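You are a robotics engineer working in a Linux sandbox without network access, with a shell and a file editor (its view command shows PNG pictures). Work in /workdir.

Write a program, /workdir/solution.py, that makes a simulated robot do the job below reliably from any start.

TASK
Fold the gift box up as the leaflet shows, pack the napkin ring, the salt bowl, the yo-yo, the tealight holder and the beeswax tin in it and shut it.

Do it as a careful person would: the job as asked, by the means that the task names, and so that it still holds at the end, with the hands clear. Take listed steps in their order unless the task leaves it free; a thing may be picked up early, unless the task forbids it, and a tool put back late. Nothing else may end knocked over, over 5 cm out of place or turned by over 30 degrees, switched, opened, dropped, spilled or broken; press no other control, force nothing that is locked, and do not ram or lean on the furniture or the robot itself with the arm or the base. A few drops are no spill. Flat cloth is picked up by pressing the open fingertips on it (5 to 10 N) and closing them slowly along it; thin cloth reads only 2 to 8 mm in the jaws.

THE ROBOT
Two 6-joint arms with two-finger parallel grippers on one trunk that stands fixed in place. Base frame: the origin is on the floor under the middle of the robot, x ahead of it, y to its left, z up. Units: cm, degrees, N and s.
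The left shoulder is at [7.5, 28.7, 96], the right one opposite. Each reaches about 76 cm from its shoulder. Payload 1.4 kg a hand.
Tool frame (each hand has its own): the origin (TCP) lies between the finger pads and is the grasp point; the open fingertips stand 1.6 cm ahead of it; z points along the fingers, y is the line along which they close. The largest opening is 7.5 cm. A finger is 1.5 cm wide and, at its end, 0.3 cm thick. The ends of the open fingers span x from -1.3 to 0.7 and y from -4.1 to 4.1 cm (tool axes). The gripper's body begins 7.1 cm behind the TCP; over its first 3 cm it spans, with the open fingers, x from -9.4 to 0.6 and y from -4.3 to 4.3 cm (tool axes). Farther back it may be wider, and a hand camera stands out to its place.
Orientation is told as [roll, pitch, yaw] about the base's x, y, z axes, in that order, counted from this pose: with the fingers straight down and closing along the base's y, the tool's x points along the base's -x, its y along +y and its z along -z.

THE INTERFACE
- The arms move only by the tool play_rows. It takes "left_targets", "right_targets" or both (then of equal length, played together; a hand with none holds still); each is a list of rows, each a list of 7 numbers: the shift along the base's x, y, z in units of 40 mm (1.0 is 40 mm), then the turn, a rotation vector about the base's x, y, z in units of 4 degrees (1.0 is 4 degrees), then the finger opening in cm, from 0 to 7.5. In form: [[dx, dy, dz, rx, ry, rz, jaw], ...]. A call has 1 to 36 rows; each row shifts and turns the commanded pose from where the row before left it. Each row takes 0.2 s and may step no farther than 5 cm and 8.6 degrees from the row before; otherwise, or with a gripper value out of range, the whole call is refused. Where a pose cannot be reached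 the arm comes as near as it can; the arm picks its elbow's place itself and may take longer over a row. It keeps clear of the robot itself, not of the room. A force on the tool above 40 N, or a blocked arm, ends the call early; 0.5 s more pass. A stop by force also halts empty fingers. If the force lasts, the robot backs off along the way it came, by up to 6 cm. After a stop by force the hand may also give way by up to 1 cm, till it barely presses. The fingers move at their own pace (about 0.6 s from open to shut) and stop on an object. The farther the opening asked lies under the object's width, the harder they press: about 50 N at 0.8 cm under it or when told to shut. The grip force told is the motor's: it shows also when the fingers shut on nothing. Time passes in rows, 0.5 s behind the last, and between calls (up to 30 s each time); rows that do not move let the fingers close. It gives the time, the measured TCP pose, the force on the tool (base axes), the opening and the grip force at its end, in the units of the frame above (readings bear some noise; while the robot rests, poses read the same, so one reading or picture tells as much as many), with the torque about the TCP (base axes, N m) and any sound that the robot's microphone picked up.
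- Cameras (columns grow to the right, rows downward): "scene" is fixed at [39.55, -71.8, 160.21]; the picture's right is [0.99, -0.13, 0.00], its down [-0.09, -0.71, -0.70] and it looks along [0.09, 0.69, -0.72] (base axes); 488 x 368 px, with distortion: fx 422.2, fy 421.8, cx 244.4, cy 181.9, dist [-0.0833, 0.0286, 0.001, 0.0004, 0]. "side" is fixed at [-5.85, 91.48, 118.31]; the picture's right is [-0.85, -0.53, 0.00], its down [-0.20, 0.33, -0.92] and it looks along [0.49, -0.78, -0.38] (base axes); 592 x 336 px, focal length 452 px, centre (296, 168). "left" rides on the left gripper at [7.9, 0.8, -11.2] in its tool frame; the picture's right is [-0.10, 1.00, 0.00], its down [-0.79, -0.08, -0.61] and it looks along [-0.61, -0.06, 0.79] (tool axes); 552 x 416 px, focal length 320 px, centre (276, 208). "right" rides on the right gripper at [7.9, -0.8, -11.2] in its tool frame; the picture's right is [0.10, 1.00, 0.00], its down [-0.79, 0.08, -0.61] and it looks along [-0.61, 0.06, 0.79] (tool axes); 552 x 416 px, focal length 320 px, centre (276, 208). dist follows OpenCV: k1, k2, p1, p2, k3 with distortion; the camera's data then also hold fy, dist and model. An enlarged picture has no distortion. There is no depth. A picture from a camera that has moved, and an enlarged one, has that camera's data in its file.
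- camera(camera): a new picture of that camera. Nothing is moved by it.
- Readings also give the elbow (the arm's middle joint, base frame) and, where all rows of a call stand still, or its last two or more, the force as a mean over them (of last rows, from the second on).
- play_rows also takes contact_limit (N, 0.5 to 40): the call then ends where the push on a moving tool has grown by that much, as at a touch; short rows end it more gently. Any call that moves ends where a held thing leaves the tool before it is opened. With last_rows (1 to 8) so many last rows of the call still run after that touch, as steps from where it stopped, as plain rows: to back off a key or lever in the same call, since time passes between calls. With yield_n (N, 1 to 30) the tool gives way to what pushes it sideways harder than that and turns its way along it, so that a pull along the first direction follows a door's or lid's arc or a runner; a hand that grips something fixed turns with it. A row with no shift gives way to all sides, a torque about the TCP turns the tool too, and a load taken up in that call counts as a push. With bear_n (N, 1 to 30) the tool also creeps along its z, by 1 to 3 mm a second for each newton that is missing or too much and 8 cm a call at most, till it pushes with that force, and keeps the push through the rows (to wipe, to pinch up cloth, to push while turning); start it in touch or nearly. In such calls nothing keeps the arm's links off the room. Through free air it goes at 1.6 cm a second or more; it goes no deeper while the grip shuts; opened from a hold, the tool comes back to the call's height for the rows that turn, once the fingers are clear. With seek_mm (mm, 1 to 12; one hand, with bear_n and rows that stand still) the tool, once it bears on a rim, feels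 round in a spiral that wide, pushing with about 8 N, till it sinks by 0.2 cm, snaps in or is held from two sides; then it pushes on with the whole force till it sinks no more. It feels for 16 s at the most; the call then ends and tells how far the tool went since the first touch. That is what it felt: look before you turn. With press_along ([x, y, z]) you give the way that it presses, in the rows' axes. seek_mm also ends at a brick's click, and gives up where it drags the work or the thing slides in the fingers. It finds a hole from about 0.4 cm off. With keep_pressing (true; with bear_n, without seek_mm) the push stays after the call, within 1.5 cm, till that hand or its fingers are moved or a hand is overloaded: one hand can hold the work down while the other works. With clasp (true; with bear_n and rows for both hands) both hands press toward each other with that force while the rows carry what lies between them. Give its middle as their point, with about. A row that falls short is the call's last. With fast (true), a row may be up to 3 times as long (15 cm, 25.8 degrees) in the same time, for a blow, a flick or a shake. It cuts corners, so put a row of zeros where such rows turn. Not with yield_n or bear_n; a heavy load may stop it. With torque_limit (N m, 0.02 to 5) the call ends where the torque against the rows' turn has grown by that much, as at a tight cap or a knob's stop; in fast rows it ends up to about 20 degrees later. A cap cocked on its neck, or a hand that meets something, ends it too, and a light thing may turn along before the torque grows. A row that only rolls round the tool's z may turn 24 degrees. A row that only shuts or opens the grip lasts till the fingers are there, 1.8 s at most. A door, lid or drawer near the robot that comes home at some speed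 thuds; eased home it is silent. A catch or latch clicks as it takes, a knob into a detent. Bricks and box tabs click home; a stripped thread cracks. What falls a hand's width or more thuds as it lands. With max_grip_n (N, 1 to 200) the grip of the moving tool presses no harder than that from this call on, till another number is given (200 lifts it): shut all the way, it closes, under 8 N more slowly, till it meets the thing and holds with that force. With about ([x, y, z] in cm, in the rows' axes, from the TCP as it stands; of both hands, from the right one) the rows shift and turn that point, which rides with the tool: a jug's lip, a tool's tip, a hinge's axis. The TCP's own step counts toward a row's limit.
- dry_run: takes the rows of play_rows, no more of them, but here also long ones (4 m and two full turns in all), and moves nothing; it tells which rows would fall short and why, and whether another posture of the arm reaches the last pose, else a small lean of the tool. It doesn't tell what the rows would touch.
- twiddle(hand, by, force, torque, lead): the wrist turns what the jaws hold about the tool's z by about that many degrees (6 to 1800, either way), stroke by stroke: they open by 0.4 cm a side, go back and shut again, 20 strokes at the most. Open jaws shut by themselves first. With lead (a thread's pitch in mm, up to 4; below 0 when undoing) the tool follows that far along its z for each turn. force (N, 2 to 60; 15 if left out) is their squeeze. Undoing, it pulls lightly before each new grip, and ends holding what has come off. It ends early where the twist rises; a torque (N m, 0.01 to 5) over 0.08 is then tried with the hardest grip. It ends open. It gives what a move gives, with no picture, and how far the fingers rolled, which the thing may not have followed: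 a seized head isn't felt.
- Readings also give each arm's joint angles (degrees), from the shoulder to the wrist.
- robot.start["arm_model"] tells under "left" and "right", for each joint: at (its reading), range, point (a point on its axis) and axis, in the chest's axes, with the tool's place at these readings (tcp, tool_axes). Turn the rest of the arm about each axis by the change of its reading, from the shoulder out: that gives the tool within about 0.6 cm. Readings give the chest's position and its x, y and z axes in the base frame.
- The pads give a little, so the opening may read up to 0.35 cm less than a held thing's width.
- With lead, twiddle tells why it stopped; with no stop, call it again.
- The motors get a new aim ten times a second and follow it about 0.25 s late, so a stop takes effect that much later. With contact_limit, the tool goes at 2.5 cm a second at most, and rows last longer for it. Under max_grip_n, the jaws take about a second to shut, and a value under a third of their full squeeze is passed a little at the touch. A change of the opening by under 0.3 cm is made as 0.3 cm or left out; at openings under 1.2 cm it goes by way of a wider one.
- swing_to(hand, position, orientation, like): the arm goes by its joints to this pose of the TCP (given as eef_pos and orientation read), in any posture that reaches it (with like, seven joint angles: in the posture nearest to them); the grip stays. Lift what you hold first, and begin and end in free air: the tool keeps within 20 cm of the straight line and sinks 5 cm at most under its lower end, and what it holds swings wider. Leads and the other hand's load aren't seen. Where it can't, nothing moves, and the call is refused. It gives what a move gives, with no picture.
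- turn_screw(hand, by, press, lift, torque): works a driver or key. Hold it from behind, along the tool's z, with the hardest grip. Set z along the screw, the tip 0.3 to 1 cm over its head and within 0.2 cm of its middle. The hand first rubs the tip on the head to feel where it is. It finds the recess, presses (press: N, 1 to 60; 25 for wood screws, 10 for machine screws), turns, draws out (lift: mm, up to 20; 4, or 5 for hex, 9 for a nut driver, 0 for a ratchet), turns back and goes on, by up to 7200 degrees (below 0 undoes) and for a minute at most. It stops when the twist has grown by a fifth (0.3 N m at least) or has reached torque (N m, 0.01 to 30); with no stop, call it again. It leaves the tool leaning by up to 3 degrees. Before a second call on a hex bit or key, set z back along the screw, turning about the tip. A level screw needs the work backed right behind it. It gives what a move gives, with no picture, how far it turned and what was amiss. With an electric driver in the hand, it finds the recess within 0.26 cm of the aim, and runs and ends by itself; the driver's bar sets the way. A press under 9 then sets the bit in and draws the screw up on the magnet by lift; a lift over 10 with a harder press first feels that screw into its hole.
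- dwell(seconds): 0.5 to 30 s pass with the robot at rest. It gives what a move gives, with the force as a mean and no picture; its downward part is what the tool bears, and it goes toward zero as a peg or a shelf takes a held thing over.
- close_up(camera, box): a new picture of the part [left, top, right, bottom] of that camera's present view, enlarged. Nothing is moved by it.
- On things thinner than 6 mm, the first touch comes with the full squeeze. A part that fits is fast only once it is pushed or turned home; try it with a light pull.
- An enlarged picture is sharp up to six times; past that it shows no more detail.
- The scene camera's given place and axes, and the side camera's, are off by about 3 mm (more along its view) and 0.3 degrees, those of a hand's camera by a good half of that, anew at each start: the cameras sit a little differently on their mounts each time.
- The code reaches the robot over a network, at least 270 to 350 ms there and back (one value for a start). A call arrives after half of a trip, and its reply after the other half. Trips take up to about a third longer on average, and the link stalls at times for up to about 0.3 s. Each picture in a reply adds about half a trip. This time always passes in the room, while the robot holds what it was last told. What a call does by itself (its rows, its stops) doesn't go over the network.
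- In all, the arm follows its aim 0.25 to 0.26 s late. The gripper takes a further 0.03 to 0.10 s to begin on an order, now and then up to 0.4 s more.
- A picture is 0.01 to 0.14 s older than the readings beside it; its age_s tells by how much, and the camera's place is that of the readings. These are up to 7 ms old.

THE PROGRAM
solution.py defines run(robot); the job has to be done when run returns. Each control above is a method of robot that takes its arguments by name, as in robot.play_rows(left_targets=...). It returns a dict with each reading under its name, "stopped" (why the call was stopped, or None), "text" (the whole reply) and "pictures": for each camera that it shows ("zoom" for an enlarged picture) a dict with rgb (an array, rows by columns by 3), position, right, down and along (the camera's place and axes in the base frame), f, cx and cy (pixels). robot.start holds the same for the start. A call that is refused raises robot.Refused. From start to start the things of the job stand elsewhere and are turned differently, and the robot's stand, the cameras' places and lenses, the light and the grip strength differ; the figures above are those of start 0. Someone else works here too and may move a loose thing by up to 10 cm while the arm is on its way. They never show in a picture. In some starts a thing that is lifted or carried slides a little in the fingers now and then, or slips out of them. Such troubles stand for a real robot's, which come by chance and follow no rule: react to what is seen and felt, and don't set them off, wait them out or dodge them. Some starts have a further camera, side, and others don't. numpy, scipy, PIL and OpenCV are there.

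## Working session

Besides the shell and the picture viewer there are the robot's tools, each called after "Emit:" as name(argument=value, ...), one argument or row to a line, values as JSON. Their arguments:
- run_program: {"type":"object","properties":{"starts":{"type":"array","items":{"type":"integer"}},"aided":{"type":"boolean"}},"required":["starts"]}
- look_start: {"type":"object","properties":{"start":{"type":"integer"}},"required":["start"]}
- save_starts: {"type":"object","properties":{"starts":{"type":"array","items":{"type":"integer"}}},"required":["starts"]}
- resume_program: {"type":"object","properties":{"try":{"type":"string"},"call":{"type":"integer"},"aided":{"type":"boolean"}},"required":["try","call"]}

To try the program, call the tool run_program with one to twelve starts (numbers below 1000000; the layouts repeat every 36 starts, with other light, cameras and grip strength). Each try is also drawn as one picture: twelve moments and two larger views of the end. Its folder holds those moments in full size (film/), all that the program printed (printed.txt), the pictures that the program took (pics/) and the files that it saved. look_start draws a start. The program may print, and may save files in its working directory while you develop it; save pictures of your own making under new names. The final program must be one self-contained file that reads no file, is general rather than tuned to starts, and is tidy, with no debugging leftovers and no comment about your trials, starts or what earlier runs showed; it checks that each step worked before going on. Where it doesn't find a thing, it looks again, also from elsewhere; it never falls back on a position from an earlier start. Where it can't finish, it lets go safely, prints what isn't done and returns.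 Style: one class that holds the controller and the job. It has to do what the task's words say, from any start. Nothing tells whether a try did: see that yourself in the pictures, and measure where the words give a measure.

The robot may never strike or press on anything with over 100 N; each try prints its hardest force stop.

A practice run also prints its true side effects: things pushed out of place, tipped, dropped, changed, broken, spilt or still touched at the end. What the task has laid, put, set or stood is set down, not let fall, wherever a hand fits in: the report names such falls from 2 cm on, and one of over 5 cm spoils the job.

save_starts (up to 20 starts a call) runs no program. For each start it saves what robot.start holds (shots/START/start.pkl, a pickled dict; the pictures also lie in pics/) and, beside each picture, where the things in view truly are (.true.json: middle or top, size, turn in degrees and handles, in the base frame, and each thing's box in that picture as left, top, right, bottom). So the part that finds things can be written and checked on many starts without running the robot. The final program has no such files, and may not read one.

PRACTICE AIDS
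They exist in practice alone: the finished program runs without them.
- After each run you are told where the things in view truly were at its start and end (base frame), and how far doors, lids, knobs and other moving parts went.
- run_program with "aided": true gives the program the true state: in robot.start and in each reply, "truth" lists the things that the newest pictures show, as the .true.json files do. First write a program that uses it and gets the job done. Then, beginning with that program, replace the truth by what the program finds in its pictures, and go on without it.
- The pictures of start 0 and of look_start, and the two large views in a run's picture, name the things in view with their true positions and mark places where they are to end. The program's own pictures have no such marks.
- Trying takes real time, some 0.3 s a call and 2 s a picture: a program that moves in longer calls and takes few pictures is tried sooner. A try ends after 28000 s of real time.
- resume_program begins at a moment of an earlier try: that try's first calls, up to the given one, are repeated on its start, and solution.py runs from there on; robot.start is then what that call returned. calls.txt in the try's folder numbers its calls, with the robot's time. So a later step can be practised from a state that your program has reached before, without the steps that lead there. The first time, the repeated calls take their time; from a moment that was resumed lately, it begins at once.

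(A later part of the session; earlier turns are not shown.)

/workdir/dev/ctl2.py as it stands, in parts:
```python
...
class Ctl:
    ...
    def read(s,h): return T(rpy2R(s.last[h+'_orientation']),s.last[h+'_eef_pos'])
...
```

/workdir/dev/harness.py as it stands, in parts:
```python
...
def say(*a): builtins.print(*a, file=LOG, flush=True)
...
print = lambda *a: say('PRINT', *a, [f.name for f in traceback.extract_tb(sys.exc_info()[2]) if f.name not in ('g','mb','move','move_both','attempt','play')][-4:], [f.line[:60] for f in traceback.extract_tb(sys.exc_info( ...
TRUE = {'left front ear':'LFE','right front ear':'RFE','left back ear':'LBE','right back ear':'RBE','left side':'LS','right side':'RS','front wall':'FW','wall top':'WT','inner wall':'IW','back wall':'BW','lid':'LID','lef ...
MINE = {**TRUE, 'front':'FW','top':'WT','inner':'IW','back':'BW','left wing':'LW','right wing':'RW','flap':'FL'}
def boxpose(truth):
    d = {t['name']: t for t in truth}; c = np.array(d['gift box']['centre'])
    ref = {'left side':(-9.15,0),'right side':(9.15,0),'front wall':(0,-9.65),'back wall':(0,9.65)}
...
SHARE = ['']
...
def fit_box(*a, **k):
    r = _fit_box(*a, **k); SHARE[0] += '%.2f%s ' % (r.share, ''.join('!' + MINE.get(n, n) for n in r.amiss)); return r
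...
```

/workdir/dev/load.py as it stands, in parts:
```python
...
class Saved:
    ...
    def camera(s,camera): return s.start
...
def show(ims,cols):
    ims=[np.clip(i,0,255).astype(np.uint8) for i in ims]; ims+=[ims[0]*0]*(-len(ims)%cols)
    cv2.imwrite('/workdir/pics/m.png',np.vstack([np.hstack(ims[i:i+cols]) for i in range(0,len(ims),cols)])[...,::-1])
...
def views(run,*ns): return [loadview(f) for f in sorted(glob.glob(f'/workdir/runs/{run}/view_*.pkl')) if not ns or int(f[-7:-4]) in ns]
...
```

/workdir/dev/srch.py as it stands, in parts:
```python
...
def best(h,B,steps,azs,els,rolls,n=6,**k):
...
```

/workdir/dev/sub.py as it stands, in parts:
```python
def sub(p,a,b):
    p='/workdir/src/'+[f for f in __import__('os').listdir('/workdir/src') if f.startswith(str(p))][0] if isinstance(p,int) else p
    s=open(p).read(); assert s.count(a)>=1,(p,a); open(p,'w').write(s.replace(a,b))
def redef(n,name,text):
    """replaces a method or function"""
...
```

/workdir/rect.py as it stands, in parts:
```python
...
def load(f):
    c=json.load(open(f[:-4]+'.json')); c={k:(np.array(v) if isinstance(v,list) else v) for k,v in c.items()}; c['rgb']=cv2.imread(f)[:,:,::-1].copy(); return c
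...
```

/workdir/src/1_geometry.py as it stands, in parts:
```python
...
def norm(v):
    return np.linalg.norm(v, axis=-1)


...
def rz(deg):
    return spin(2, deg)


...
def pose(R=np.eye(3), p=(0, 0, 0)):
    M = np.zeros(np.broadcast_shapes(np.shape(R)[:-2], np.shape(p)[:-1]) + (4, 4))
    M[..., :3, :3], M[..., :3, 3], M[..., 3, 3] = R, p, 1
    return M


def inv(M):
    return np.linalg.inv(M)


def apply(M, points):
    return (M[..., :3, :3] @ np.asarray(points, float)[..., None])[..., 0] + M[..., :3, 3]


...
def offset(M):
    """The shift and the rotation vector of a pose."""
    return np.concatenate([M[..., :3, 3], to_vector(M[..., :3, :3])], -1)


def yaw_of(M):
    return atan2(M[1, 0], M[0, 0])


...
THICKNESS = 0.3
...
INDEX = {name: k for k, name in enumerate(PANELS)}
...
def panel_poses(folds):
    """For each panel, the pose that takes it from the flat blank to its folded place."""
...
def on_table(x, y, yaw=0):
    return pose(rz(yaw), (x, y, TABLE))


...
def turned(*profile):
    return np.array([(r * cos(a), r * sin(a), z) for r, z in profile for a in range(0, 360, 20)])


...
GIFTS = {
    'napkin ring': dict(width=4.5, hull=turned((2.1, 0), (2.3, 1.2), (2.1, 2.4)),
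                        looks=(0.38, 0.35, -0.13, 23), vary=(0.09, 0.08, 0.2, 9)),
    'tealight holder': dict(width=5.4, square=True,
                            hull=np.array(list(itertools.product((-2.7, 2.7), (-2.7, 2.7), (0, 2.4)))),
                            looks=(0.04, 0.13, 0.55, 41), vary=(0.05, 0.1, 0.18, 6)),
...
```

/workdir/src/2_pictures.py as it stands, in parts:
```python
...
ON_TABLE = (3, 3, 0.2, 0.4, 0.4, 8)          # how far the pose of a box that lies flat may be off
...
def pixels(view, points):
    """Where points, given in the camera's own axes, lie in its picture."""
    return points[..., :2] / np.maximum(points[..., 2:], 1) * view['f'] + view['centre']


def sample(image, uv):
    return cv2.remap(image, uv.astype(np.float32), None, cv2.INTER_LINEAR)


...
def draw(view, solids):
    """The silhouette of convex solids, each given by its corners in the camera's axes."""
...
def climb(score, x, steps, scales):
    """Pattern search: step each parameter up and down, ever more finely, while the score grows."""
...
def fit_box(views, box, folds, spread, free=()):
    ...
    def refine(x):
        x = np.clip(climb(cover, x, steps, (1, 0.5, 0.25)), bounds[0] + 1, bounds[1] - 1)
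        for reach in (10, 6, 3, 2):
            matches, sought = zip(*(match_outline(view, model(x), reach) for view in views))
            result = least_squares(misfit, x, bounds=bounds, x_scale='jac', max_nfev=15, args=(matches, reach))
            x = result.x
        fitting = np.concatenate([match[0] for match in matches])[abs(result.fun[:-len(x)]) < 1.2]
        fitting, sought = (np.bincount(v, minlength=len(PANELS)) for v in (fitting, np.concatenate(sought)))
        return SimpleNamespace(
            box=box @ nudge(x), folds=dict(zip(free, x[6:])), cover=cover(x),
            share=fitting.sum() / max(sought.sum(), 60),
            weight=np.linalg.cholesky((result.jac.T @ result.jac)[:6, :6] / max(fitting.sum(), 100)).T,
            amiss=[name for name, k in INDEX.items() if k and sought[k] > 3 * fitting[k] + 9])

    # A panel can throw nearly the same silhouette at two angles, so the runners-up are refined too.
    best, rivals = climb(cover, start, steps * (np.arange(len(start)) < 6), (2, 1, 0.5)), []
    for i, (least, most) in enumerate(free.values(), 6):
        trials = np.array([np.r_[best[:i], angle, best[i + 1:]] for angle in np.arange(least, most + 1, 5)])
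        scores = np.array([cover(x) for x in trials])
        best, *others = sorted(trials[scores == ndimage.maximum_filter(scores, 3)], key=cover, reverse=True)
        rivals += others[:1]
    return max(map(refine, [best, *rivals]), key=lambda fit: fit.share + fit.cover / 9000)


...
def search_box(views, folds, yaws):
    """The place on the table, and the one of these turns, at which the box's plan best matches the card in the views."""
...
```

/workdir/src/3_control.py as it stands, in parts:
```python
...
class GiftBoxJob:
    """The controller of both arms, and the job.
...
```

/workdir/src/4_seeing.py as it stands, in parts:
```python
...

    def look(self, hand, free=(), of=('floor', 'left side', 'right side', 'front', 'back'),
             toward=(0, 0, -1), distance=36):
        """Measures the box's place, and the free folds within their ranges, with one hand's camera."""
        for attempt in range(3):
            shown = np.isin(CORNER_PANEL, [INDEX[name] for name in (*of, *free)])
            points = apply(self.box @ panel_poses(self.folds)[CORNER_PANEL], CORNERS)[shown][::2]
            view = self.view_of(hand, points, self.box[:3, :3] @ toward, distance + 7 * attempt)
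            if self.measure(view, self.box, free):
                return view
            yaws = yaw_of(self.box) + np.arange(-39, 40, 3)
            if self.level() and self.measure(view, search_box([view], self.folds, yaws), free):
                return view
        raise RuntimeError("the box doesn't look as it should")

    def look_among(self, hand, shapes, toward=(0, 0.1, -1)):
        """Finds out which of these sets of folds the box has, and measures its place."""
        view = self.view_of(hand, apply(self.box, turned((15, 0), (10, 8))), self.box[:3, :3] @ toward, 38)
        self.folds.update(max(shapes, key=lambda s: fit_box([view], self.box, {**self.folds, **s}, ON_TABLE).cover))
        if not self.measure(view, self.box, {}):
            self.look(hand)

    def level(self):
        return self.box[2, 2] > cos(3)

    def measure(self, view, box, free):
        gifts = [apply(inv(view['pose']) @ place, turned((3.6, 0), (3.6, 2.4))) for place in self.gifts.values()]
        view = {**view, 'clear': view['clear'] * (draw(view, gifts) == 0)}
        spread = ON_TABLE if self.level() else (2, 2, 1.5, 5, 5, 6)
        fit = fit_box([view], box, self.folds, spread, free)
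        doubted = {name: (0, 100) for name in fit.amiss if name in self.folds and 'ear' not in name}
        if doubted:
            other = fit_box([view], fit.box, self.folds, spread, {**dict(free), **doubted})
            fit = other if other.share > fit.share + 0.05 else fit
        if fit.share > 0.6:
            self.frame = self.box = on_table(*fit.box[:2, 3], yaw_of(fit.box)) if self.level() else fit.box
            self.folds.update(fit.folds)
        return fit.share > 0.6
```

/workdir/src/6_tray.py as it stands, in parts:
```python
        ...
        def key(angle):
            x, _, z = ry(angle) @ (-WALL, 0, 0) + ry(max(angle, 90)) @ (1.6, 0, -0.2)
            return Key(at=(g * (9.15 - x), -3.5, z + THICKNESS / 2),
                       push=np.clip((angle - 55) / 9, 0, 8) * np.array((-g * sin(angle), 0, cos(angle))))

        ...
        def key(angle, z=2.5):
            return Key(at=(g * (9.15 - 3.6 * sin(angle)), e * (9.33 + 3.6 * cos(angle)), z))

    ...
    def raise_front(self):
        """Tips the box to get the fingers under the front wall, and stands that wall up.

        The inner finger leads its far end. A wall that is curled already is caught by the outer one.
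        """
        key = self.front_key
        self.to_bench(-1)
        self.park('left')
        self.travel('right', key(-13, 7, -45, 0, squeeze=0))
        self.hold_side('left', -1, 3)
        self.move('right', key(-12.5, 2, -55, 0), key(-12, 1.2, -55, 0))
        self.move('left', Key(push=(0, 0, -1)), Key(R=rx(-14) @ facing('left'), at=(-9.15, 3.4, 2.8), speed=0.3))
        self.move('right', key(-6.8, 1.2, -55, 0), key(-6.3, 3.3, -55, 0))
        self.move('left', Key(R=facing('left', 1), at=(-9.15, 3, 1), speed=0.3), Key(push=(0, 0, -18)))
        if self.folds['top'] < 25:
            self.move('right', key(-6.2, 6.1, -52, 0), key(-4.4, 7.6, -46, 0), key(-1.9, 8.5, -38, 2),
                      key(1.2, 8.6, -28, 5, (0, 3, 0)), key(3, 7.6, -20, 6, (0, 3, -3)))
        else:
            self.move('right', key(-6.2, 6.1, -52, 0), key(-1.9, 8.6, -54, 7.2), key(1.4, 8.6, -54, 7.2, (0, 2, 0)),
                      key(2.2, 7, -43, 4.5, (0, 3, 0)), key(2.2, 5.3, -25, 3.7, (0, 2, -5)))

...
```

```bash
cd /workdir; cat dev/harness.py dev/g2.py dev/g3.py dev/sub.py dev/load.py; ls runs | tail -20
```

```text
import pickle, time, traceback, base64, zlib
np.set_printoptions(precision=2, suppress=True, linewidth=250)
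LOG = open('log.txt', 'w')
import builtins
def say(*a): builtins.print(*a, file=LOG, flush=True)
import sys
print = lambda *a: say('PRINT', *a, [f.name for f in traceback.extract_tb(sys.exc_info()[2]) if f.name not in ('g','mb','move','move_both','attempt','play')][-4:], [f.line[:60] for f in traceback.extract_tb(sys.exc_info()[2]) if 'self.move(' in f.line or 'self.travel(' in f.line][:1])
TRUE = {'left front ear':'LFE','right front ear':'RFE','left back ear':'LBE','right back ear':'RBE','left side':'LS','right side':'RS','front wall':'FW','wall top':'WT','inner wall':'IW','back wall':'BW','lid':'LID','left lid wing':'LW','right lid wing':'RW','lid flap':'FL'}
MINE = {**TRUE, 'front':'FW','top':'WT','inner':'IW','back':'BW','left wing':'LW','right wing':'RW','flap':'FL'}
def boxpose(truth):
    d = {t['name']: t for t in truth}; c = np.array(d['gift box']['centre'])
    ref = {'left side':(-9.15,0),'right side':(9.15,0),'front wall':(0,-9.65),'back wall':(0,9.65)}
    A = [(0,0)]; B = [c[:2]]
    for k, v in ref.items():
        if 'gift box '+k in d: A.append(v); B.append(d['gift box '+k]['pivot'][:2])
    A = np.array(A)@[1,1j]; B = np.array(B)@[1,1j]
    y = np.angle(np.sum((B-B.mean())*np.conj(A-A.mean()))) if len(A) > 2 else np.radians(d['gift box']['yaw']); o = B.mean()-A.mean()*np.exp(1j*y)
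    return on_table(o.real, o.imag, np.degrees(y))
class Spy:
    def __init__(s, robot): s.r = robot; s.start = robot.start; s.Refused = robot.Refused; s.n = 0; s.true = {}; s.ang = {}; s.last = robot.start; s.note()
    def note(s):
        s.fresh = set()
        for t in s.last.get('truth') or []:
            s.true[t['name']] = t
            if 'now' in t and t['name'][9:] in TRUE: s.ang[TRUE[t['name'][9:]]] = t['now']; s.fresh.add(TRUE[t['name'][9:]])
    def __getattr__(s, a):
        def call(**k):
            s.n += 1; r = s.last = getattr(s.r, a)(**k); s.note()
            if a == 'swing_to': say('   > resync', k['hand'])
            for l in r.get('text', '').splitlines():
                if not l.startswith(('left_','right_','time_s','chest','truth','left joints','right joints','stops so far','taken')) and 'of its own' not in l: say('   >', s.n, l[:130])
            return r
        return call
class Dev(GiftBoxJob):
    def __init__(s, robot):
        super().__init__(Spy(robot))
        if STATE:
            d = pickle.loads(zlib.decompress(base64.b64decode(STATE))); s.robot.n = d.pop('calls'); s.edge = 26.0; s.__dict__.update(d)
    def save(s, tag):
        d = {k: v for k, v in s.__dict__.items() if k not in ('robot', 'reply') and not callable(v)}
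        pickle.dump(({**d, 'calls': s.robot.n}, {k: v for k, v in s.reply.items() if k != 'pictures'}), open(f'state_{s.robot.n}.pkl', 'wb'))
        say('==', tag, 'call', s.robot.n, 't', round(s.reply['time_s']), 'cpu', round(time.process_time()))
    def make_view(s, camera, picture):
        v = super().make_view(camera, picture)
        pickle.dump({**{k: x for k, x in v.items() if k not in ('rgb', 'card')}, 'raw': cv2.imencode('.png', picture['rgb'])[1], 'clear': np.packbits(v['clear'] > 0), 'box': s.box, 'folds': dict(s.folds), 'gifts': dict(s.gifts), 'truth': s.robot.last.get('truth')}, open(f'view_{s.robot.n:03d}.pkl', 'wb'))
        return v
    def solve_errors(s, *a):
        s.mis = super().solve_errors(*a); return s.mis
    def measure(s, view, box, free):
        SHARE[0] = ''; ok = super().measure(view, box, free)
        say(' look', s.robot.n, view['camera'][0], SHARE[0][:-1], '(%.1f,%.1f,%.0f)' % (*s.box[:2, 3], yaw_of(s.box)), s.boxerr(), ' '.join('%s=%.0f/%.0f' % (MINE[n], s.folds.get(n, 0), s.robot.ang.get(MINE[n], np.nan)) for n in free))
        return ok
    def boxerr(s):
        try: e = offset(inv(boxpose(s.robot.last['truth']))@s.box); return 'err%.1f,%.1f,%.1f' % (e[0], e[1], e[5])
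        except Exception: return ''
    def gifterr(s):
        return ' '.join('%s:%.1f,%.1f' % (n[:4], *(p[:2, 3]-s.robot.true[n]['centre'][:2])) + (',%.0f' % ((yaw_of(p)-s.robot.true[n]['yaw']+45) % 90-45) if n[0] == 't' else '') for n, p in s.gifts.items() if n in s.robot.true)
    def state(s, tag='', *hs, only=None):
        out = []; Fi = inv(s.frame)
        for h in hs:
            M = s.place_of(h); k = s.aim[h]
            out.append(f"{h[0]}{apply(Fi@M, s.tip_point(k['tip'], s.opening(h))).round(1)} dR{(Fi[:3,:3]@to_vector(M[:3,:3]@k['pose'][:3,:3].T)).round().astype(int)} w{s.opening(h)} g{s.reply[h+'_gripper_force']:.0f} F{(Fi[:3,:3]@s.reply[h+'_contact_force']).round().astype(int)}")
        say(tag, s.boxerr(), ' '.join('%s=%.0f' % (k, a) for k, a in sorted(s.robot.ang.items()) if abs(a) > 1.5 and k in s.robot.fresh and (not only or k in only)), *out)
def traced(s,name,only,part=slice(-4,None),watch=True):
    f=getattr(s,name)
    def g(*a,**k):
        m=s.move_both; tr=[]
        def mb(paths,**o):
            m(paths,**o); h=list(paths)[0]; tr.append('/'.join('%.0f'%s.robot.ang[n] if n in s.robot.fresh else '?' for n in only(*a))+'w%.1f'%s.opening(h)+'F%.0f'%norm(np.array(s.reply[h+'_contact_force'])))
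        if watch: s.move_both=mb
        try: return f(*a,**k)
        finally:
            s.__dict__.pop('move_both',None); say(name,*[x for x in a if np.size(x)==1],*k.values(),' '.join(tr[part]))
    g.__name__=name
    setattr(s,name,g)
SHARE = ['']
_fit_box = fit_box
def fit_box(*a, **k):
    r = _fit_box(*a, **k); SHARE[0] += '%.2f%s ' % (r.share, ''.join('!' + MINE.get(n, n) for n in r.amiss)); return r
def run(robot):
    try: experiment(robot)
    except Exception as e: say('Error', repr(e)[:150], [(f.name, f.lineno) for f in traceback.extract_tb(e.__traceback__)][2:][-7:])
def zoom(s,tag,at=(0,-8,4),r=14):
    for cam in ('scene',):
        p=s.robot.start['pictures'].get(cam) or s.robot.camera(camera=cam)['pictures'][cam]
        M=pose(axes(p['along'],p['down']),p['position']); c=apply(inv(M)@s.box,at); u,v=c[:2]/c[2]*p['f']+(p['cx'],p['cy']); k=r*p['f']/c[2]
        z=s.robot.close_up(camera=cam,box=[int(u-k),int(v-k*.7),int(u+k),int(v+k*.7)])['pictures']['zoom']; cv2.imwrite(f'z_{tag}.png',z['rgb'][...,::-1])
    for cam in HANDS: cv2.imwrite(f'z_{tag}_{cam}.png',s.robot.camera(camera=cam)['pictures'][cam]['rgb'][...,::-1])
def fine(s,only,pics=()):
    m=s.move_both; n=[0]
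    def mb(paths,**o):
        h=list(paths)[0]; keys=paths[h]
        for i in range(len(keys)):
            m({h:keys[i:i+1]},**{k:v for k,v in o.items() if k!='hold' or i==len(keys)-1}); n[0]+=1
            s.state(' k%d'%n[0],h,only=only)
            if n[0] in pics: zoom(s,'%02d'%n[0])
    s.move_both=mb
def experiment(robot):
    s=Dev(robot); done=getattr(s,'stepno',None) or {2:3,3:4,4:6,5:10,6:11,7:12,8:14,9:15,10:16,11:17}.get(getattr(s,'done',0),0)
    side=lambda g,*a:['LS' if g<0 else 'RS']; fw=lambda *a:['FW','WT','IW']
    traced(s,'stroke',side,slice(-2,None)); traced(s,'crease_side',side,slice(-5,-3)); traced(s,'slide_box',lambda *a:['LS','RS'],slice(1,2)); traced(s,'draw_nearer',lambda:[],slice(0))
    traced(s,'fold_ear',lambda g,e:['LR'[g>0]+'FB'[e>0]+'E','LR'[g>0]+'S'],slice(5,7)); traced(s,'raise_front',fw,slice(-3,None)); traced(s,'roll_front',fw); traced(s,'sink_tabs',fw); traced(s,'fold_back',lambda:['BW'],slice(-4,-1))
    traced(s,'fold_wing',lambda g:['LR'[g>0]+'W'],slice(-5,-2)); traced(s,'fold_flap',lambda:['FL'],slice(-4,-2)); traced(s,'crease_lid',lambda:['BW','LID'],slice(-4,-2)); traced(s,'shut',lambda:['BW','LID','FL'],slice(-6,None))
    traced(s,'transfer',lambda *a:[],slice(-4,-1))
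    for s.stepno,st in list(enumerate(s.steps(),1))[done:]:
        if not s.attempt(*st): say('GAVE UP',st[0]); return
        if s.stepno==1: say('cal',len(s.mis),s.mis.max().round(1),s.boxerr(),'edge',s.edge)
        if s.stepno in (2,17): say('gifts',s.gifterr(),'depth',s.depth())
        s.save(st[0])
    say('DONE',' '.join('%s=%.0f'%x for x in s.robot.ang.items()))
def experiment(robot):
    s=Dev(robot); only=('FW','WT','IW','RS','LFE','RFE'); fw=lambda *a:['FW','WT','IW']
    traced(s,'raise_front',fw,slice(-2,None)); traced(s,'roll_front',fw,slice(None)); traced(s,'sink_tabs',fw)
    for i in range(CYCLES):
        s.look_at_front(); say(s.folds['front'],s.folds['top'],s.folds['inner']); s.raise_front(); s.folds.update(front=52, top=52, inner=60)
        s.roll_front()
        s.move('right',Key(width=7.5,squeeze=0,tip=(0,0),push=(0,0,0),rows=2)); s.free_hands(); s.wait(20); s.state('released',only=only)
    s.attempt('front',1,s.fold_front); s.state('end',only=only)
CYCLES=int('start2' in STATE_FILE)
def sub(p,a,b):
    p='/workdir/src/'+[f for f in __import__('os').listdir('/workdir/src') if f.startswith(str(p))][0] if isinstance(p,int) else p
    s=open(p).read(); assert s.count(a)>=1,(p,a); open(p,'w').write(s.replace(a,b))
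def redef(n,name,text):
    """replaces a method or function"""
    import re,glob
    p=glob.glob(f'/workdir/src/{n}_*.py')[0]; s=open(p).read()
    m=re.search(r'^( *)def %s\(.*?(?=^\1(?:def |@|# ---|[A-Za-z])|^[A-Za-z#]|\Z)'%name,s,re.S|re.M) if False else None
    L=s.split('\n'); i=next(k for k,l in enumerate(L) if l.lstrip().startswith(f'def {name}(')); ind=len(L[i])-len(L[i].lstrip()); j=i+1
    while j<len(L) and (not L[j].strip() or len(L[j])-len(L[j].lstrip())>ind): j+=1
    while not L[j-1].strip(): j-=1
    open(p,'w').write('\n'.join(L[:i]+(text.strip('\n').split('\n') if text else [])+L[j+(not text):]))
import pickle,json,glob,time,sys
exec(''.join(open(f).read() for f in sorted(glob.glob('/workdir/src/[1-8]*.py'))))
np.set_printoptions(precision=2,suppress=True,linewidth=200)
class Saved:
    Refused=KeyError
    def __init__(s,n): s.start=pickle.load(open(f'/workdir/shots/{n%36}/start.pkl','rb'))
    def camera(s,camera): return s.start
def truth(n): return {t['name']:t for f in glob.glob(f'/workdir/shots/{n%36}/pics/*.true.json') for t in json.load(open(f))['things']}
def show(ims,cols):
    ims=[np.clip(i,0,255).astype(np.uint8) for i in ims]; ims+=[ims[0]*0]*(-len(ims)%cols)
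    cv2.imwrite('/workdir/pics/m.png',np.vstack([np.hstack(ims[i:i+cols]) for i in range(0,len(ims),cols)])[...,::-1])
NAMES=('napkin ring','salt bowl','yo-yo','tealight holder','beeswax tin')

_h=open('/workdir/dev/harness.py').read(); exec(_h[_h.index('TRUE ='):_h.index('class Spy')])
def loadview(f):
    v=pickle.load(open(f,'rb')); raw=cv2.imdecode(v['raw'],1); v['raw']=raw; v['rgb']=cv2.GaussianBlur(raw.astype(np.float32),(0,0),0.7)
    v['clear']=np.unpackbits(v['clear'])[:raw.shape[0]*raw.shape[1]].reshape(raw.shape[:2]).astype(np.float32)
    if 'tan' in v:
        w=np.array((1,0,-v['table'][0]/v['table'][2]),np.float32); v['card']=np.clip(2.5*(v['rgb']@w)/(v['tan']@w)-0.4,0,1)
    return v
def views(run,*ns): return [loadview(f) for f in sorted(glob.glob(f'/workdir/runs/{run}/view_*.pkl')) if not ns or int(f[-7:-4]) in ns]
def job(run,call,n=0):
    d,r=pickle.load(open(glob.glob(f'/workdir/runs/{run}/state_{call}.pkl')[0],'rb')); s=GiftBoxJob(Saved(n)); s.__dict__.update(d); s.reply=r; return s
def mjob(n,call):
    d,r=pickle.load(open(f'/tmp/mock/{n}/state_{call}.pkl','rb')); s=GiftBoxJob(Saved(n)); s.__dict__.update(d); s.reply=r; return s
091_start5
092_start20
093_start28
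094_start10
094_start13
094_start2
094_start20
094_start21
094_start28
094_start34
094_start35
095_start2
096_start2
097_start2
098_start2
099_start2
100_start2
101_start13
102_start13
103_start2
```

```bash
cd /workdir; cat mock2.py
```

```text
"""Kinematic stand-in with flat-shaded pictures: mock2.py START"""
import sys,os,json,glob,pickle,time
D='/tmp/mock/'+sys.argv[1]; os.makedirs(D,exist_ok=True); os.chdir(D); os.system('rm -f *.pkl')
exec(compile(open(os.environ.get('SRC','/workdir/solution.py')).read(),'/workdir/solution.py','exec'))
JOB=[]; _init=GiftBoxJob.__init__
def init(s,r): JOB[:]=[s]; _init(s,r)
GiftBoxJob.__init__=init
_stroke=GiftBoxJob.stroke
def stroke(s,g,*a,**k):
    _stroke(s,g,*a,**k); s.folds[FLANK[g]+' side']+=20; s.box=s.box@pose(p=(-g*0.7,0,0))
GiftBoxJob.stroke=stroke
class Mock:
    class Refused(Exception): pass
    def __init__(s,n):
        s.start=pickle.load(open(f'/workdir/shots/{n}/start.pkl','rb')); d={t['name']:t for f in glob.glob(f'/workdir/shots/{n}/pics/*.true.json') for t in json.load(open(f))['things']}
        s.start['truth']=list(d.values()); s.box=boxpose(s.start['truth']); s.gifts={k:on_table(*d[k]['centre'][:2],d[k]['yaw']) for k in GIFTS}
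        if 'STATE_FILE' in globals(): s.start.update(pickle.load(open(STATE_FILE,'rb'))[1])
        s.st=dict(s.start,text='',stopped=None); s.n=0; s.moved=False; s.edge=json.load(open('/workdir/dev/edges.json'))[n%36]; s.foot=float(os.environ.get('FOOT',max(54,s.box[0,3]+22,s.edge+37,*[M[0,3]+8 for M in s.gifts.values() if M[1,3]>-5])))
    def out(s): s.n+=1; s.st['time_s']+=0.9; return dict(s.st)
    def get(s,h): return pose(Rotation.from_euler('xyz',s.st[h+'_orientation'],degrees=True).as_matrix()@FINGERS_DOWN,s.st[h+'_eef_pos'])
    def swing_to(s,hand,position,orientation,like=None): s.st[hand+'_eef_pos']=position; s.st[hand+'_orientation']=orientation; return s.out()
    def play_rows(s,**k):
        s.moved=True
        for h in HANDS:
            Ms=[]
            for r in k.get(h+'_targets',[]):
                r=np.array(r); assert norm(r[:3])<=1.25 and norm(r[3:6])<=2.15 and 0<=r[6]<=7.5,r
                M=s.get(h); s.st[h+'_eef_pos']=(M[:3,3]+r[:3]*4).tolist(); s.st[h+'_orientation']=Rotation.from_matrix(from_vector(r[3:6]*4)@M[:3,:3]@FINGERS_DOWN).as_euler('xyz',degrees=True).tolist()
                s.st[h+'_gripper_width']=max(.2,JOB[0].aim[h]['width']); s.st['heard']='click'; Ms.append(s.get(h)); s.st['time_s']+=0.2
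            if Ms:
                q,m=joints(h,np.array(Ms)); g=JOB[0].clearance(h,q,s.st[h+'_gripper_width'],JOB[0].backdrop).min(0)
                if m.min()<-1 or (g<(1,-12,0.8,1.5)).any(): say('TIGHT',h,'joint %.1f'%m.min(),q[m.argmin()].round(),'body/table/leaflet/arm',g.round(1),[f.name for f in traceback.extract_stack()[3:-4]][-4:])
        return s.out()
    def camera(s,camera):
        if camera not in HANDS or not s.moved and 'STATE_FILE' not in globals(): return s.out()
        j=JOB[0]; p=dict(s.start['pictures'][camera]); v=dict(rgb=p['rgb'],f=p['f'],centre=np.array((p['cx'],p['cy']))-.5,pose=true_camera(camera,joints(camera,s.get(camera))[0],j.error[camera] if j.bare is not None else USUAL_ERROR+ERROR_SPREAD*np.cos(np.arange(22)*2.1)))
        box,gifts=(j.box,j.gifts) if j.bare is not None else (s.box,s.gifts); tan=np.array(j.colours[camera][1] if camera in j.colours else (170,135,90.))
        im=np.zeros_like(p['rgb']); im[:]=j.colours[camera][0] if camera in j.colours else (70,65,62); im[draw(v,[apply(inv(v['pose']),[(x,y,74) for x in (s.foot,s.foot+20) for y in (y0,y0+5)]) for y0 in range(0,45,5) if apply(inv(v['pose']),(s.foot,y0,74))[2]>22])>0]=220
        u,w=np.meshgrid(np.arange(552),np.arange(416)); ray=np.stack([(u-v['centre'][0])/v['f'],(w-v['centre'][1])/v['f'],u*0+1],-1)@v['pose'][:3,:3].T; im[v['pose'][0,3]+ray[...,0]*(74-v['pose'][2,3])/np.minimum(ray[...,2],-.01)<s.edge]=(72,70,60)
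        im[draw_box(v,box@panel_poses(j.folds))>0]=tan
        for n,M in gifts.items(): t=GIFTS[n]['looks']; im[draw(v,[apply(inv(v['pose'])@M,GIFTS[n]['hull'])])>0]=np.minimum(255,np.array(j.colours[camera][0] if camera in j.colours else (70,65,62))*np.exp(np.array([t[0],0,-t[1]])+t[2]+.1))
        p['rgb']=im; return {**s.out(),'pictures':{camera:p}}
    def __getattr__(s,a): return lambda **k: s.out()
for n in sys.argv[1:]:
    m=Mock(int(n)); run(m); say('mock',n,'calls',m.n,'time',round(m.st['time_s']))
os.system('cut -c1-200 log.txt | grep -E "%s" | tail -%s'%(os.environ.get('G','.'),os.environ.get('N',25)))
```

```bash
cd /workdir; cat runs/094_*/log.txt | grep ' look' | awk '{print $4}' | cut -c1-3 | sort | uniq -c; grep ' look' runs/094_*/log.txt | awk '$5+0<0.8' | cut -c6-140 | head -50
```

```text
      3 0.5
      2 0.6
      9 0.7
     20 0.8
     90 0.9
    187 1.0
094_start10/log.txt: look 506 l 0.78!LS 0.78!LS (38.1,-2.4,38) err-0.6,-0.7,-0.3 BW=29/33 RW=81/82
094_start10/log.txt: look 524 l 0.74 (38.5,-3.1,38) err-0.5,-1.5,-0.8 BW=32/33 RW=85/86
094_start10/log.txt: look 534 l 0.76 (38.5,-3.2,38) err-0.5,-1.6,-0.9 BW=34/33 RW=87/88
094_start13/log.txt: look 383 l 0.61 (38.5,6.3,1) err0.7,-3.2,0.2 
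094_start13/log.txt: look 387 r 0.78!RS 0.94 (37.3,9.3,0) err-0.4,-0.1,-0.7 
094_start13/log.txt: look 407 l 0.56!BW!LS 0.66!BW (38.2,7.8,-0) err0.7,-3.4,0.3 
094_start13/log.txt: look 440 l 0.56!BW (37.6,7.6,-0) err-0.8,-3.3,-0.1 
094_start13/log.txt: look 440 l 0.74!LS 0.93 (39.0,11.0,1) err0.6,0.1,1.1 
094_start2/log.txt: look 355 l 0.71!IW 0.71!IW (38.2,9.3,1) err-0.2,0.2,-0.3 
094_start2/log.txt: look 379 l 0.71!LS 0.86 (38.7,11.9,3) err0.4,0.4,1.1 
094_start2/log.txt: look 383 r 0.71 (38.6,9.8,3) err0.1,-1.6,0.9 
094_start2/log.txt: look 391 l 0.65!RS 0.71 (37.8,5.8,-0) err-0.2,-3.5,-0.5 LS=85/82
094_start2/log.txt: look 449 l 0.54!BW!LS 0.67!BW (37.5,3.9,1) err0.4,-2.9,0.3 
094_start20/log.txt: look 278 l 0.74!LW (41.2,7.4,-0) err-1.3,0.0,0.4 LS=95/82
```

```bash
cd /workdir; cat > /tmp/e1.py <<'EOF'
exec(open('/workdir/dev/sub.py').read())
sub(6,"""key(2.2, 7, -43, 4.5, (0, 3, 0)), key(2.2, 5.3, -25, 3.7, (0, 2, -5)))""","""key(2.6, 7.9, -50, 5.8, (0, 3, 0)), key(3.3, 7, -43, 4.7, (0, 4, -1)),
                      key(3.7, 5.4, -24, 4.2, (0, 3, -5)))""")
sub(2,"""        x = np.clip(climb(cover, x, steps, (1, 0.5, 0.25)), bounds[0] + 1, bounds[1] - 1)
""","""        x = np.clip(x, bounds[0] + 1, bounds[1] - 1)
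""")
sub(2,"""    return max(map(refine, [best, *rivals]), key=lambda fit: fit.share + fit.cover / 9000)""",
"""    fits = [refine(climb(cover, x, steps, (1, 0.5, 0.25))) for x in (best, *rivals)]
    if max(fit.share for fit in fits) < 0.85:
        fits.append(refine(np.r_[start[:6], best[6:]]))
    return max(fits, key=lambda fit: fit.share + fit.cover / 9000)""")
redef(4,'look','''
    def look(self, hand, free=(), of=('floor', 'left side', 'right side', 'front', 'back'),
             toward=(0, 0, -1), distance=36):
        """Measures the box's place, and the free folds within their ranges, with one hand's camera."""
        shown = np.isin(CORNER_PANEL, [INDEX[name] for name in (*of, *free)])
        points = apply(self.box @ panel_poses(self.folds)[CORNER_PANEL], CORNERS)[shown][::2]
        fits = []
        for attempt, enough in enumerate((0.8, 0.7, 0.6)):
            view = self.view_of(hand, points, self.box[:3, :3] @ toward, distance + 7 * attempt)
            fits.append(self.measure(view, self.box, free))
            if fits[-1].share < 0.8 and self.level():
                elsewhere = search_box([view], self.folds, yaw_of(self.box) + np.arange(-39, 40, 3))
                fits.append(self.measure(view, elsewhere, free))
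            if self.believe(max(fits, key=lambda fit: fit.share), enough):
                return
        raise RuntimeError("the box doesn't look as it should")
''')
sub(4,"""        if not self.measure(view, self.box, {}):""","""        if not self.believe(self.measure(view, self.box, {}), 0.8):""")
redef(4,'measure','''
    def measure(self, view, box, free):
        """Fits the box to a view, leaving out the gifts, and freeing the folds that seem amiss."""
        gifts = [apply(inv(view['pose']) @ place, turned((3.6, 0), (3.6, 2.4))) for place in self.gifts.values()]
        view = {**view, 'clear': view['clear'] * (draw(view, gifts) == 0)}
        spread = ON_TABLE if self.level() else (2, 2, 1.5, 5, 5, 6)
        fit = fit_box([view], box, self.folds, spread, free)
        doubted = {name: (0, 100) for name in fit.amiss if name in self.folds and 'ear' not in name}
        if doubted:
            other = fit_box([view], fit.box, self.folds, spread, {**dict(free), **doubted})
            fit = other if other.share > fit.share + 0.05 else fit
        return fit

    def believe(self, fit, enough):
        """Takes a fit over if enough of its outline matches; tells whether it does."""
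        if fit.share > enough:
            self.frame = self.box = on_table(*fit.box[:2, 3], yaw_of(fit.box)) if self.level() else fit.box
            self.folds.update(fit.folds)
        return fit.share > enough
''')
sub('/workdir/dev/harness.py',"""    def measure(s, view, box, free):
        SHARE[0] = ''; ok = super().measure(view, box, free)
        say(' look', s.robot.n, view['camera'][0], SHARE[0][:-1],""","""    def measure(s, view, box, free):
        s.cam = view['camera'][0]; return super().measure(view, box, free)
    def view_of(s, *a, **k):
        SHARE[0] = ''; return super().view_of(*a, **k)
    def believe(s, fit, enough):
        ok = super().believe(fit, enough); free = fit.folds
        say(' look', s.robot.n, s.cam, SHARE[0][:-1][-40:],""")
EOF
python3 /tmp/e1.py; grep -n "self.look(" src/*.py | grep -v "^.*:            *self.look\|^.*:        self.look"
cat > /tmp/t1.py <<'EOF'
exec(open('/workdir/dev/load.py').read())
for run,ns in (('094_start13',(383,407,440)),('094_start2',(379,383,391,449)),('094_start20',(278,)),('094_start10',(506,524,534))):
    for v,n in zip(views(run,*ns),ns):
        s=GiftBoxJob(Saved(0)); s.box=v['box']; s.folds=v['folds']; s.gifts=v['gifts']
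        free={'back':(15,50),'right wing':(0,110)} if '10' in run else {}
        f=s.measure(v,s.box,free); T=boxpose(v['truth']); print(run,n,'%.2f'%f.share,offset(inv(T)@f.box)[[0,1,5]],'prior',offset(inv(T)@s.box)[[0,1,5]],{k:round(a) for k,a in s.folds.items() if k in('front','top','inner')},[round(t['now']) for t in v['truth'] if t['name'][9:] in ('front wall','wall top','inner wall')])
EOF
python3 /tmp/t1.py
```

```text
094_start13 383 0.61 [ 0.71 -3.19  0.23] prior [-0.27 -1.09  0.  ] {'front': 90, 'top': 90, 'inner': 90} [64, 42, 50]
094_start13 407 0.66 [ 0.69 -3.44  0.28] prior [-0.26 -1.91  0.9 ] {'front': 90, 'top': 90, 'inner': 90} [51, 42, 46]
094_start13 440 0.56 [ 0.72 -4.1   0.78] prior [-0.76 -3.33 -0.08] {'front': 90, 'top': 90, 'inner': 90} [20, 22, 51]
094_start2 379 0.86 [0.4  0.45 1.15] prior [-0.23 -1.94 -0.5 ] {'front': 90, 'top': 90, 'inner': 90} [22, 14, 51]
094_start2 383 0.80 [0.05 0.47 0.58] prior [0.4  0.45 1.15] {'front': 90, 'top': 90, 'inner': 90} [22, 14, 51]
094_start2 391 0.55 [ 0.36 -3.45  0.59] prior [ 0.03 -1.76 -0.28] {'front': 52, 'top': 52, 'inner': 60} [22, 14, 51]
094_start2 449 0.90 [0.33 0.05 0.43] prior [-0.31 -0.54 -0.5 ] {'front': 90, 'top': 90, 'inner': 90} [75, 21, 52]
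094_start20 278 1.00 [-0.43  0.19  0.22] prior [-0.32  0.17  0.22] {} [0, 0, 0]
094_start10 506 0.78 [-0.55 -0.66 -0.33] prior [-0.32 -0.22 -3.  ] {'front': 90, 'top': 90, 'inner': 90} [90, 93, 88]
094_start10 524 0.74 [-0.46 -1.52 -0.77] prior [-0.56 -0.85 -0.54] {'front': 90, 'top': 90, 'inner': 90} [90, 93, 88]
094_start10 534 0.76 [-0.53 -1.62 -0.88] prior [-0.48 -1.58 -0.39] {'front': 90, 'top': 90, 'inner': 90} [90, 93, 88]
```

```bash
cd /workdir; for n in 10 20 21 28 35; do grep -A1 "== packing" runs/094_start$n/log.txt | tail -1 | cut -c1-40; done; cat > /tmp/t1.py <<'EOF'
exec(open('/workdir/dev/load.py').read())
import re as R_
ims=[]
for n in (10,20,21,28,35):
    t=open(f'/workdir/runs/094_start{n}/log.txt').read(); k=int(R_.search(r'== packing.*?look (\d+)',t,R_.S)[1]); ims.append(views(f'094_start{n}',k)[0]['raw'])
show(ims,3)
EOF
python3 /tmp/t1.py
```

```text
 look 627 r 1.00 (40.8,0.2,15) err-0.7,-
 look 664 r 0.98 (41.1,0.1,15) err-0.2,0
 look 596 r 1.00 (40.7,0.0,15) err0.1,-0
 look 521 r 0.97 (40.7,0.5,16) err-0.6,0
 look 604 r 0.87 (45.7,0.2,15) err-0.3,0
```

View /workdir/pics/m.png

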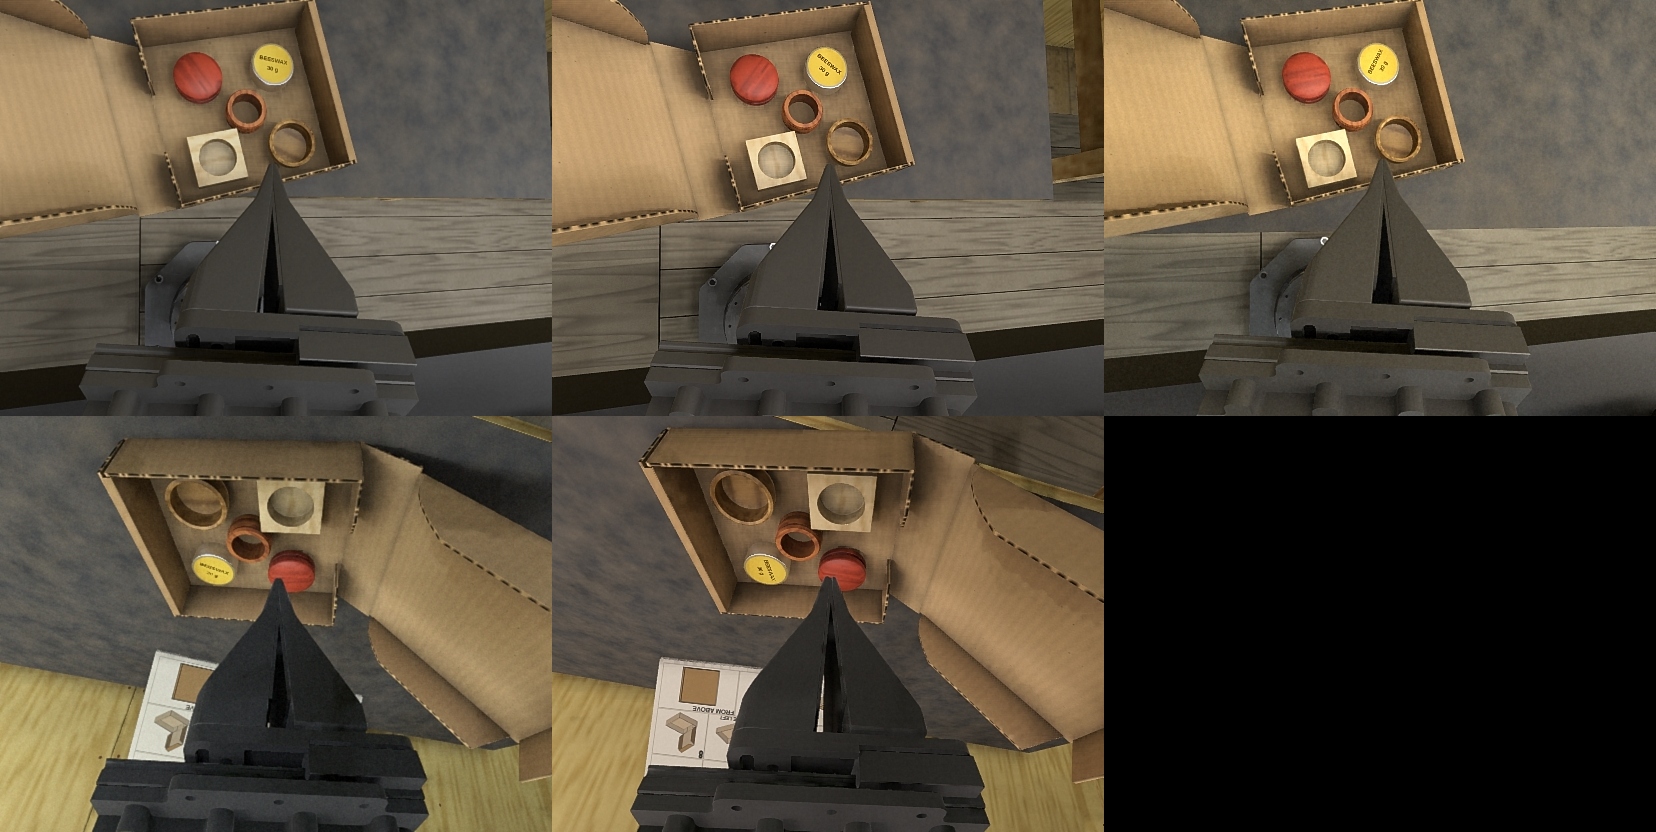

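```bash
cd /workdir; cat >> src/2_pictures.py <<'EOF'


def fit_rim(view, box, name, others):
    """The pose of a gift on the box's floor, away from the others, from its rim; None if none shows."""
    square, span = 'square' in GIFTS[name], np.arange(-7, 7.1, 0.25)
    x, y, yaw = np.array(list(itertools.product(span, span, range(0, 90, 10 if square else 90)))).T
    places = box @ pose(rz(yaw), np.stack([x, y, np.full_like(x, THICKNESS)], -1))
    for other in others:
        places = places[norm(places[:, :3, 3] - other[:3, 3]) > 3.5]
    rim = turned((1, 0))
    rim = rim / abs(rim).max(1, keepdims=True) if square else rim
    to_camera = (inv(view['pose']) @ places)[:, None]
    inner, outer = (sample(np.log(view['rgb'] + 10), pixels(view, apply(to_camera, rim * radius + (0, 0, 2.2))))
                    for radius in GIFTS[name]['width'] / 2 + np.array((-0.2, 0.25)))
    contrast = np.percentile(norm(inner - outer), (15, 30, 45), axis=1).mean(0)
    return places[np.argmax(contrast)], contrast.max()
EOF
cat > /tmp/t1.py <<'EOF'
exec(open('/workdir/dev/load.py').read())
import re as R_
for n in (10,20,21,28,35):
    t=open(f'/workdir/runs/094_start{n}/log.txt').read()
    for tag in ('packing','creasing the lid'):
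        k=int(R_.search(r'== %s.*?look (\d+)'%tag,t,R_.S)[1]); v=views(f'094_start{n}',k)[0]
        s=GiftBoxJob(Saved(0)); s.box=v['box']; s.folds=v['folds']; s.gifts=v['gifts']; old=s.box; s.believe(s.measure(v,s.box,{'back':(25,90),'lid':(0,70)}),.6); T=boxpose(v['truth']); tr={t['name']:t for t in v['truth']}
        out=[]
        for name in GIFTS:
            p,c=fit_rim(v,s.box,name,[s.box@inv(old)@M for m,M in s.gifts.items() if m!=name])
            e=(inv(s.box)@p)[:2,3]-(apply(inv(T),tr[name]['centre'])[:2] if tag=='packing' else 0)
            out.append('%s %.2f (%.1f,%.1f)'%(name[:4],c,*e))
        print(n,tag[:4],*out)
EOF
python3 /tmp/t1.py
```

```text
10 pack napk 0.48 (-0.6,0.5) teal 1.06 (-0.0,-0.0) salt 0.48 (-0.3,0.6) yo-y 0.56 (-0.2,0.3) bees 0.66 (-0.4,0.4)
10 crea napk 0.15 (-5.5,-7.0) teal 0.35 (-5.8,-6.5) salt 0.18 (-5.8,-6.7) yo-y 0.18 (-5.8,-6.7) bees 0.20 (-5.5,-6.7)
20 pack napk 0.47 (-0.4,0.4) teal 1.07 (-0.1,0.0) salt 0.48 (-0.3,0.2) yo-y 0.57 (-0.2,0.2) bees 0.59 (-0.1,0.3)
20 crea napk 0.24 (-5.8,-7.0) teal 0.33 (-6.3,-6.5) salt 0.21 (-6.0,-6.7) yo-y 0.21 (-6.0,-6.7) bees 0.21 (-6.0,-6.5)
21 pack napk 0.43 (-0.4,0.5) teal 1.08 (-0.1,-0.0) salt 0.46 (-0.2,0.3) yo-y 0.62 (-0.2,0.2) bees 0.69 (-0.4,0.3)
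21 crea napk 0.15 (-6.8,-7.0) teal 0.52 (-5.8,-6.2) salt 0.15 (-5.5,-5.8) yo-y 0.16 (-5.5,-6.8) bees 0.20 (-5.5,-6.8)
28 pack napk 0.43 (-0.3,0.7) teal 0.95 (0.2,-0.0) salt 0.61 (-0.7,0.3) yo-y 0.48 (-0.5,0.0) bees 0.55 (-0.6,0.1)
28 crea napk 0.15 (-5.2,-6.7) teal 0.53 (-5.8,-6.5) salt 0.21 (-5.5,-6.8) yo-y 0.22 (-5.5,-6.8) bees 0.25 (-5.5,-6.8)
35 pack napk 0.43 (-0.9,0.2) teal 1.12 (0.0,0.2) salt 0.54 (-0.4,0.2) yo-y 0.43 (-0.4,0.1) bees 0.74 (-0.5,0.2)
35 crea napk 0.21 (-6.2,-6.8) teal 0.27 (6.0,-6.5) salt 0.18 (5.5,-7.0) yo-y 0.16 (5.5,-7.0) bees 0.17 (-6.2,-6.5)
```

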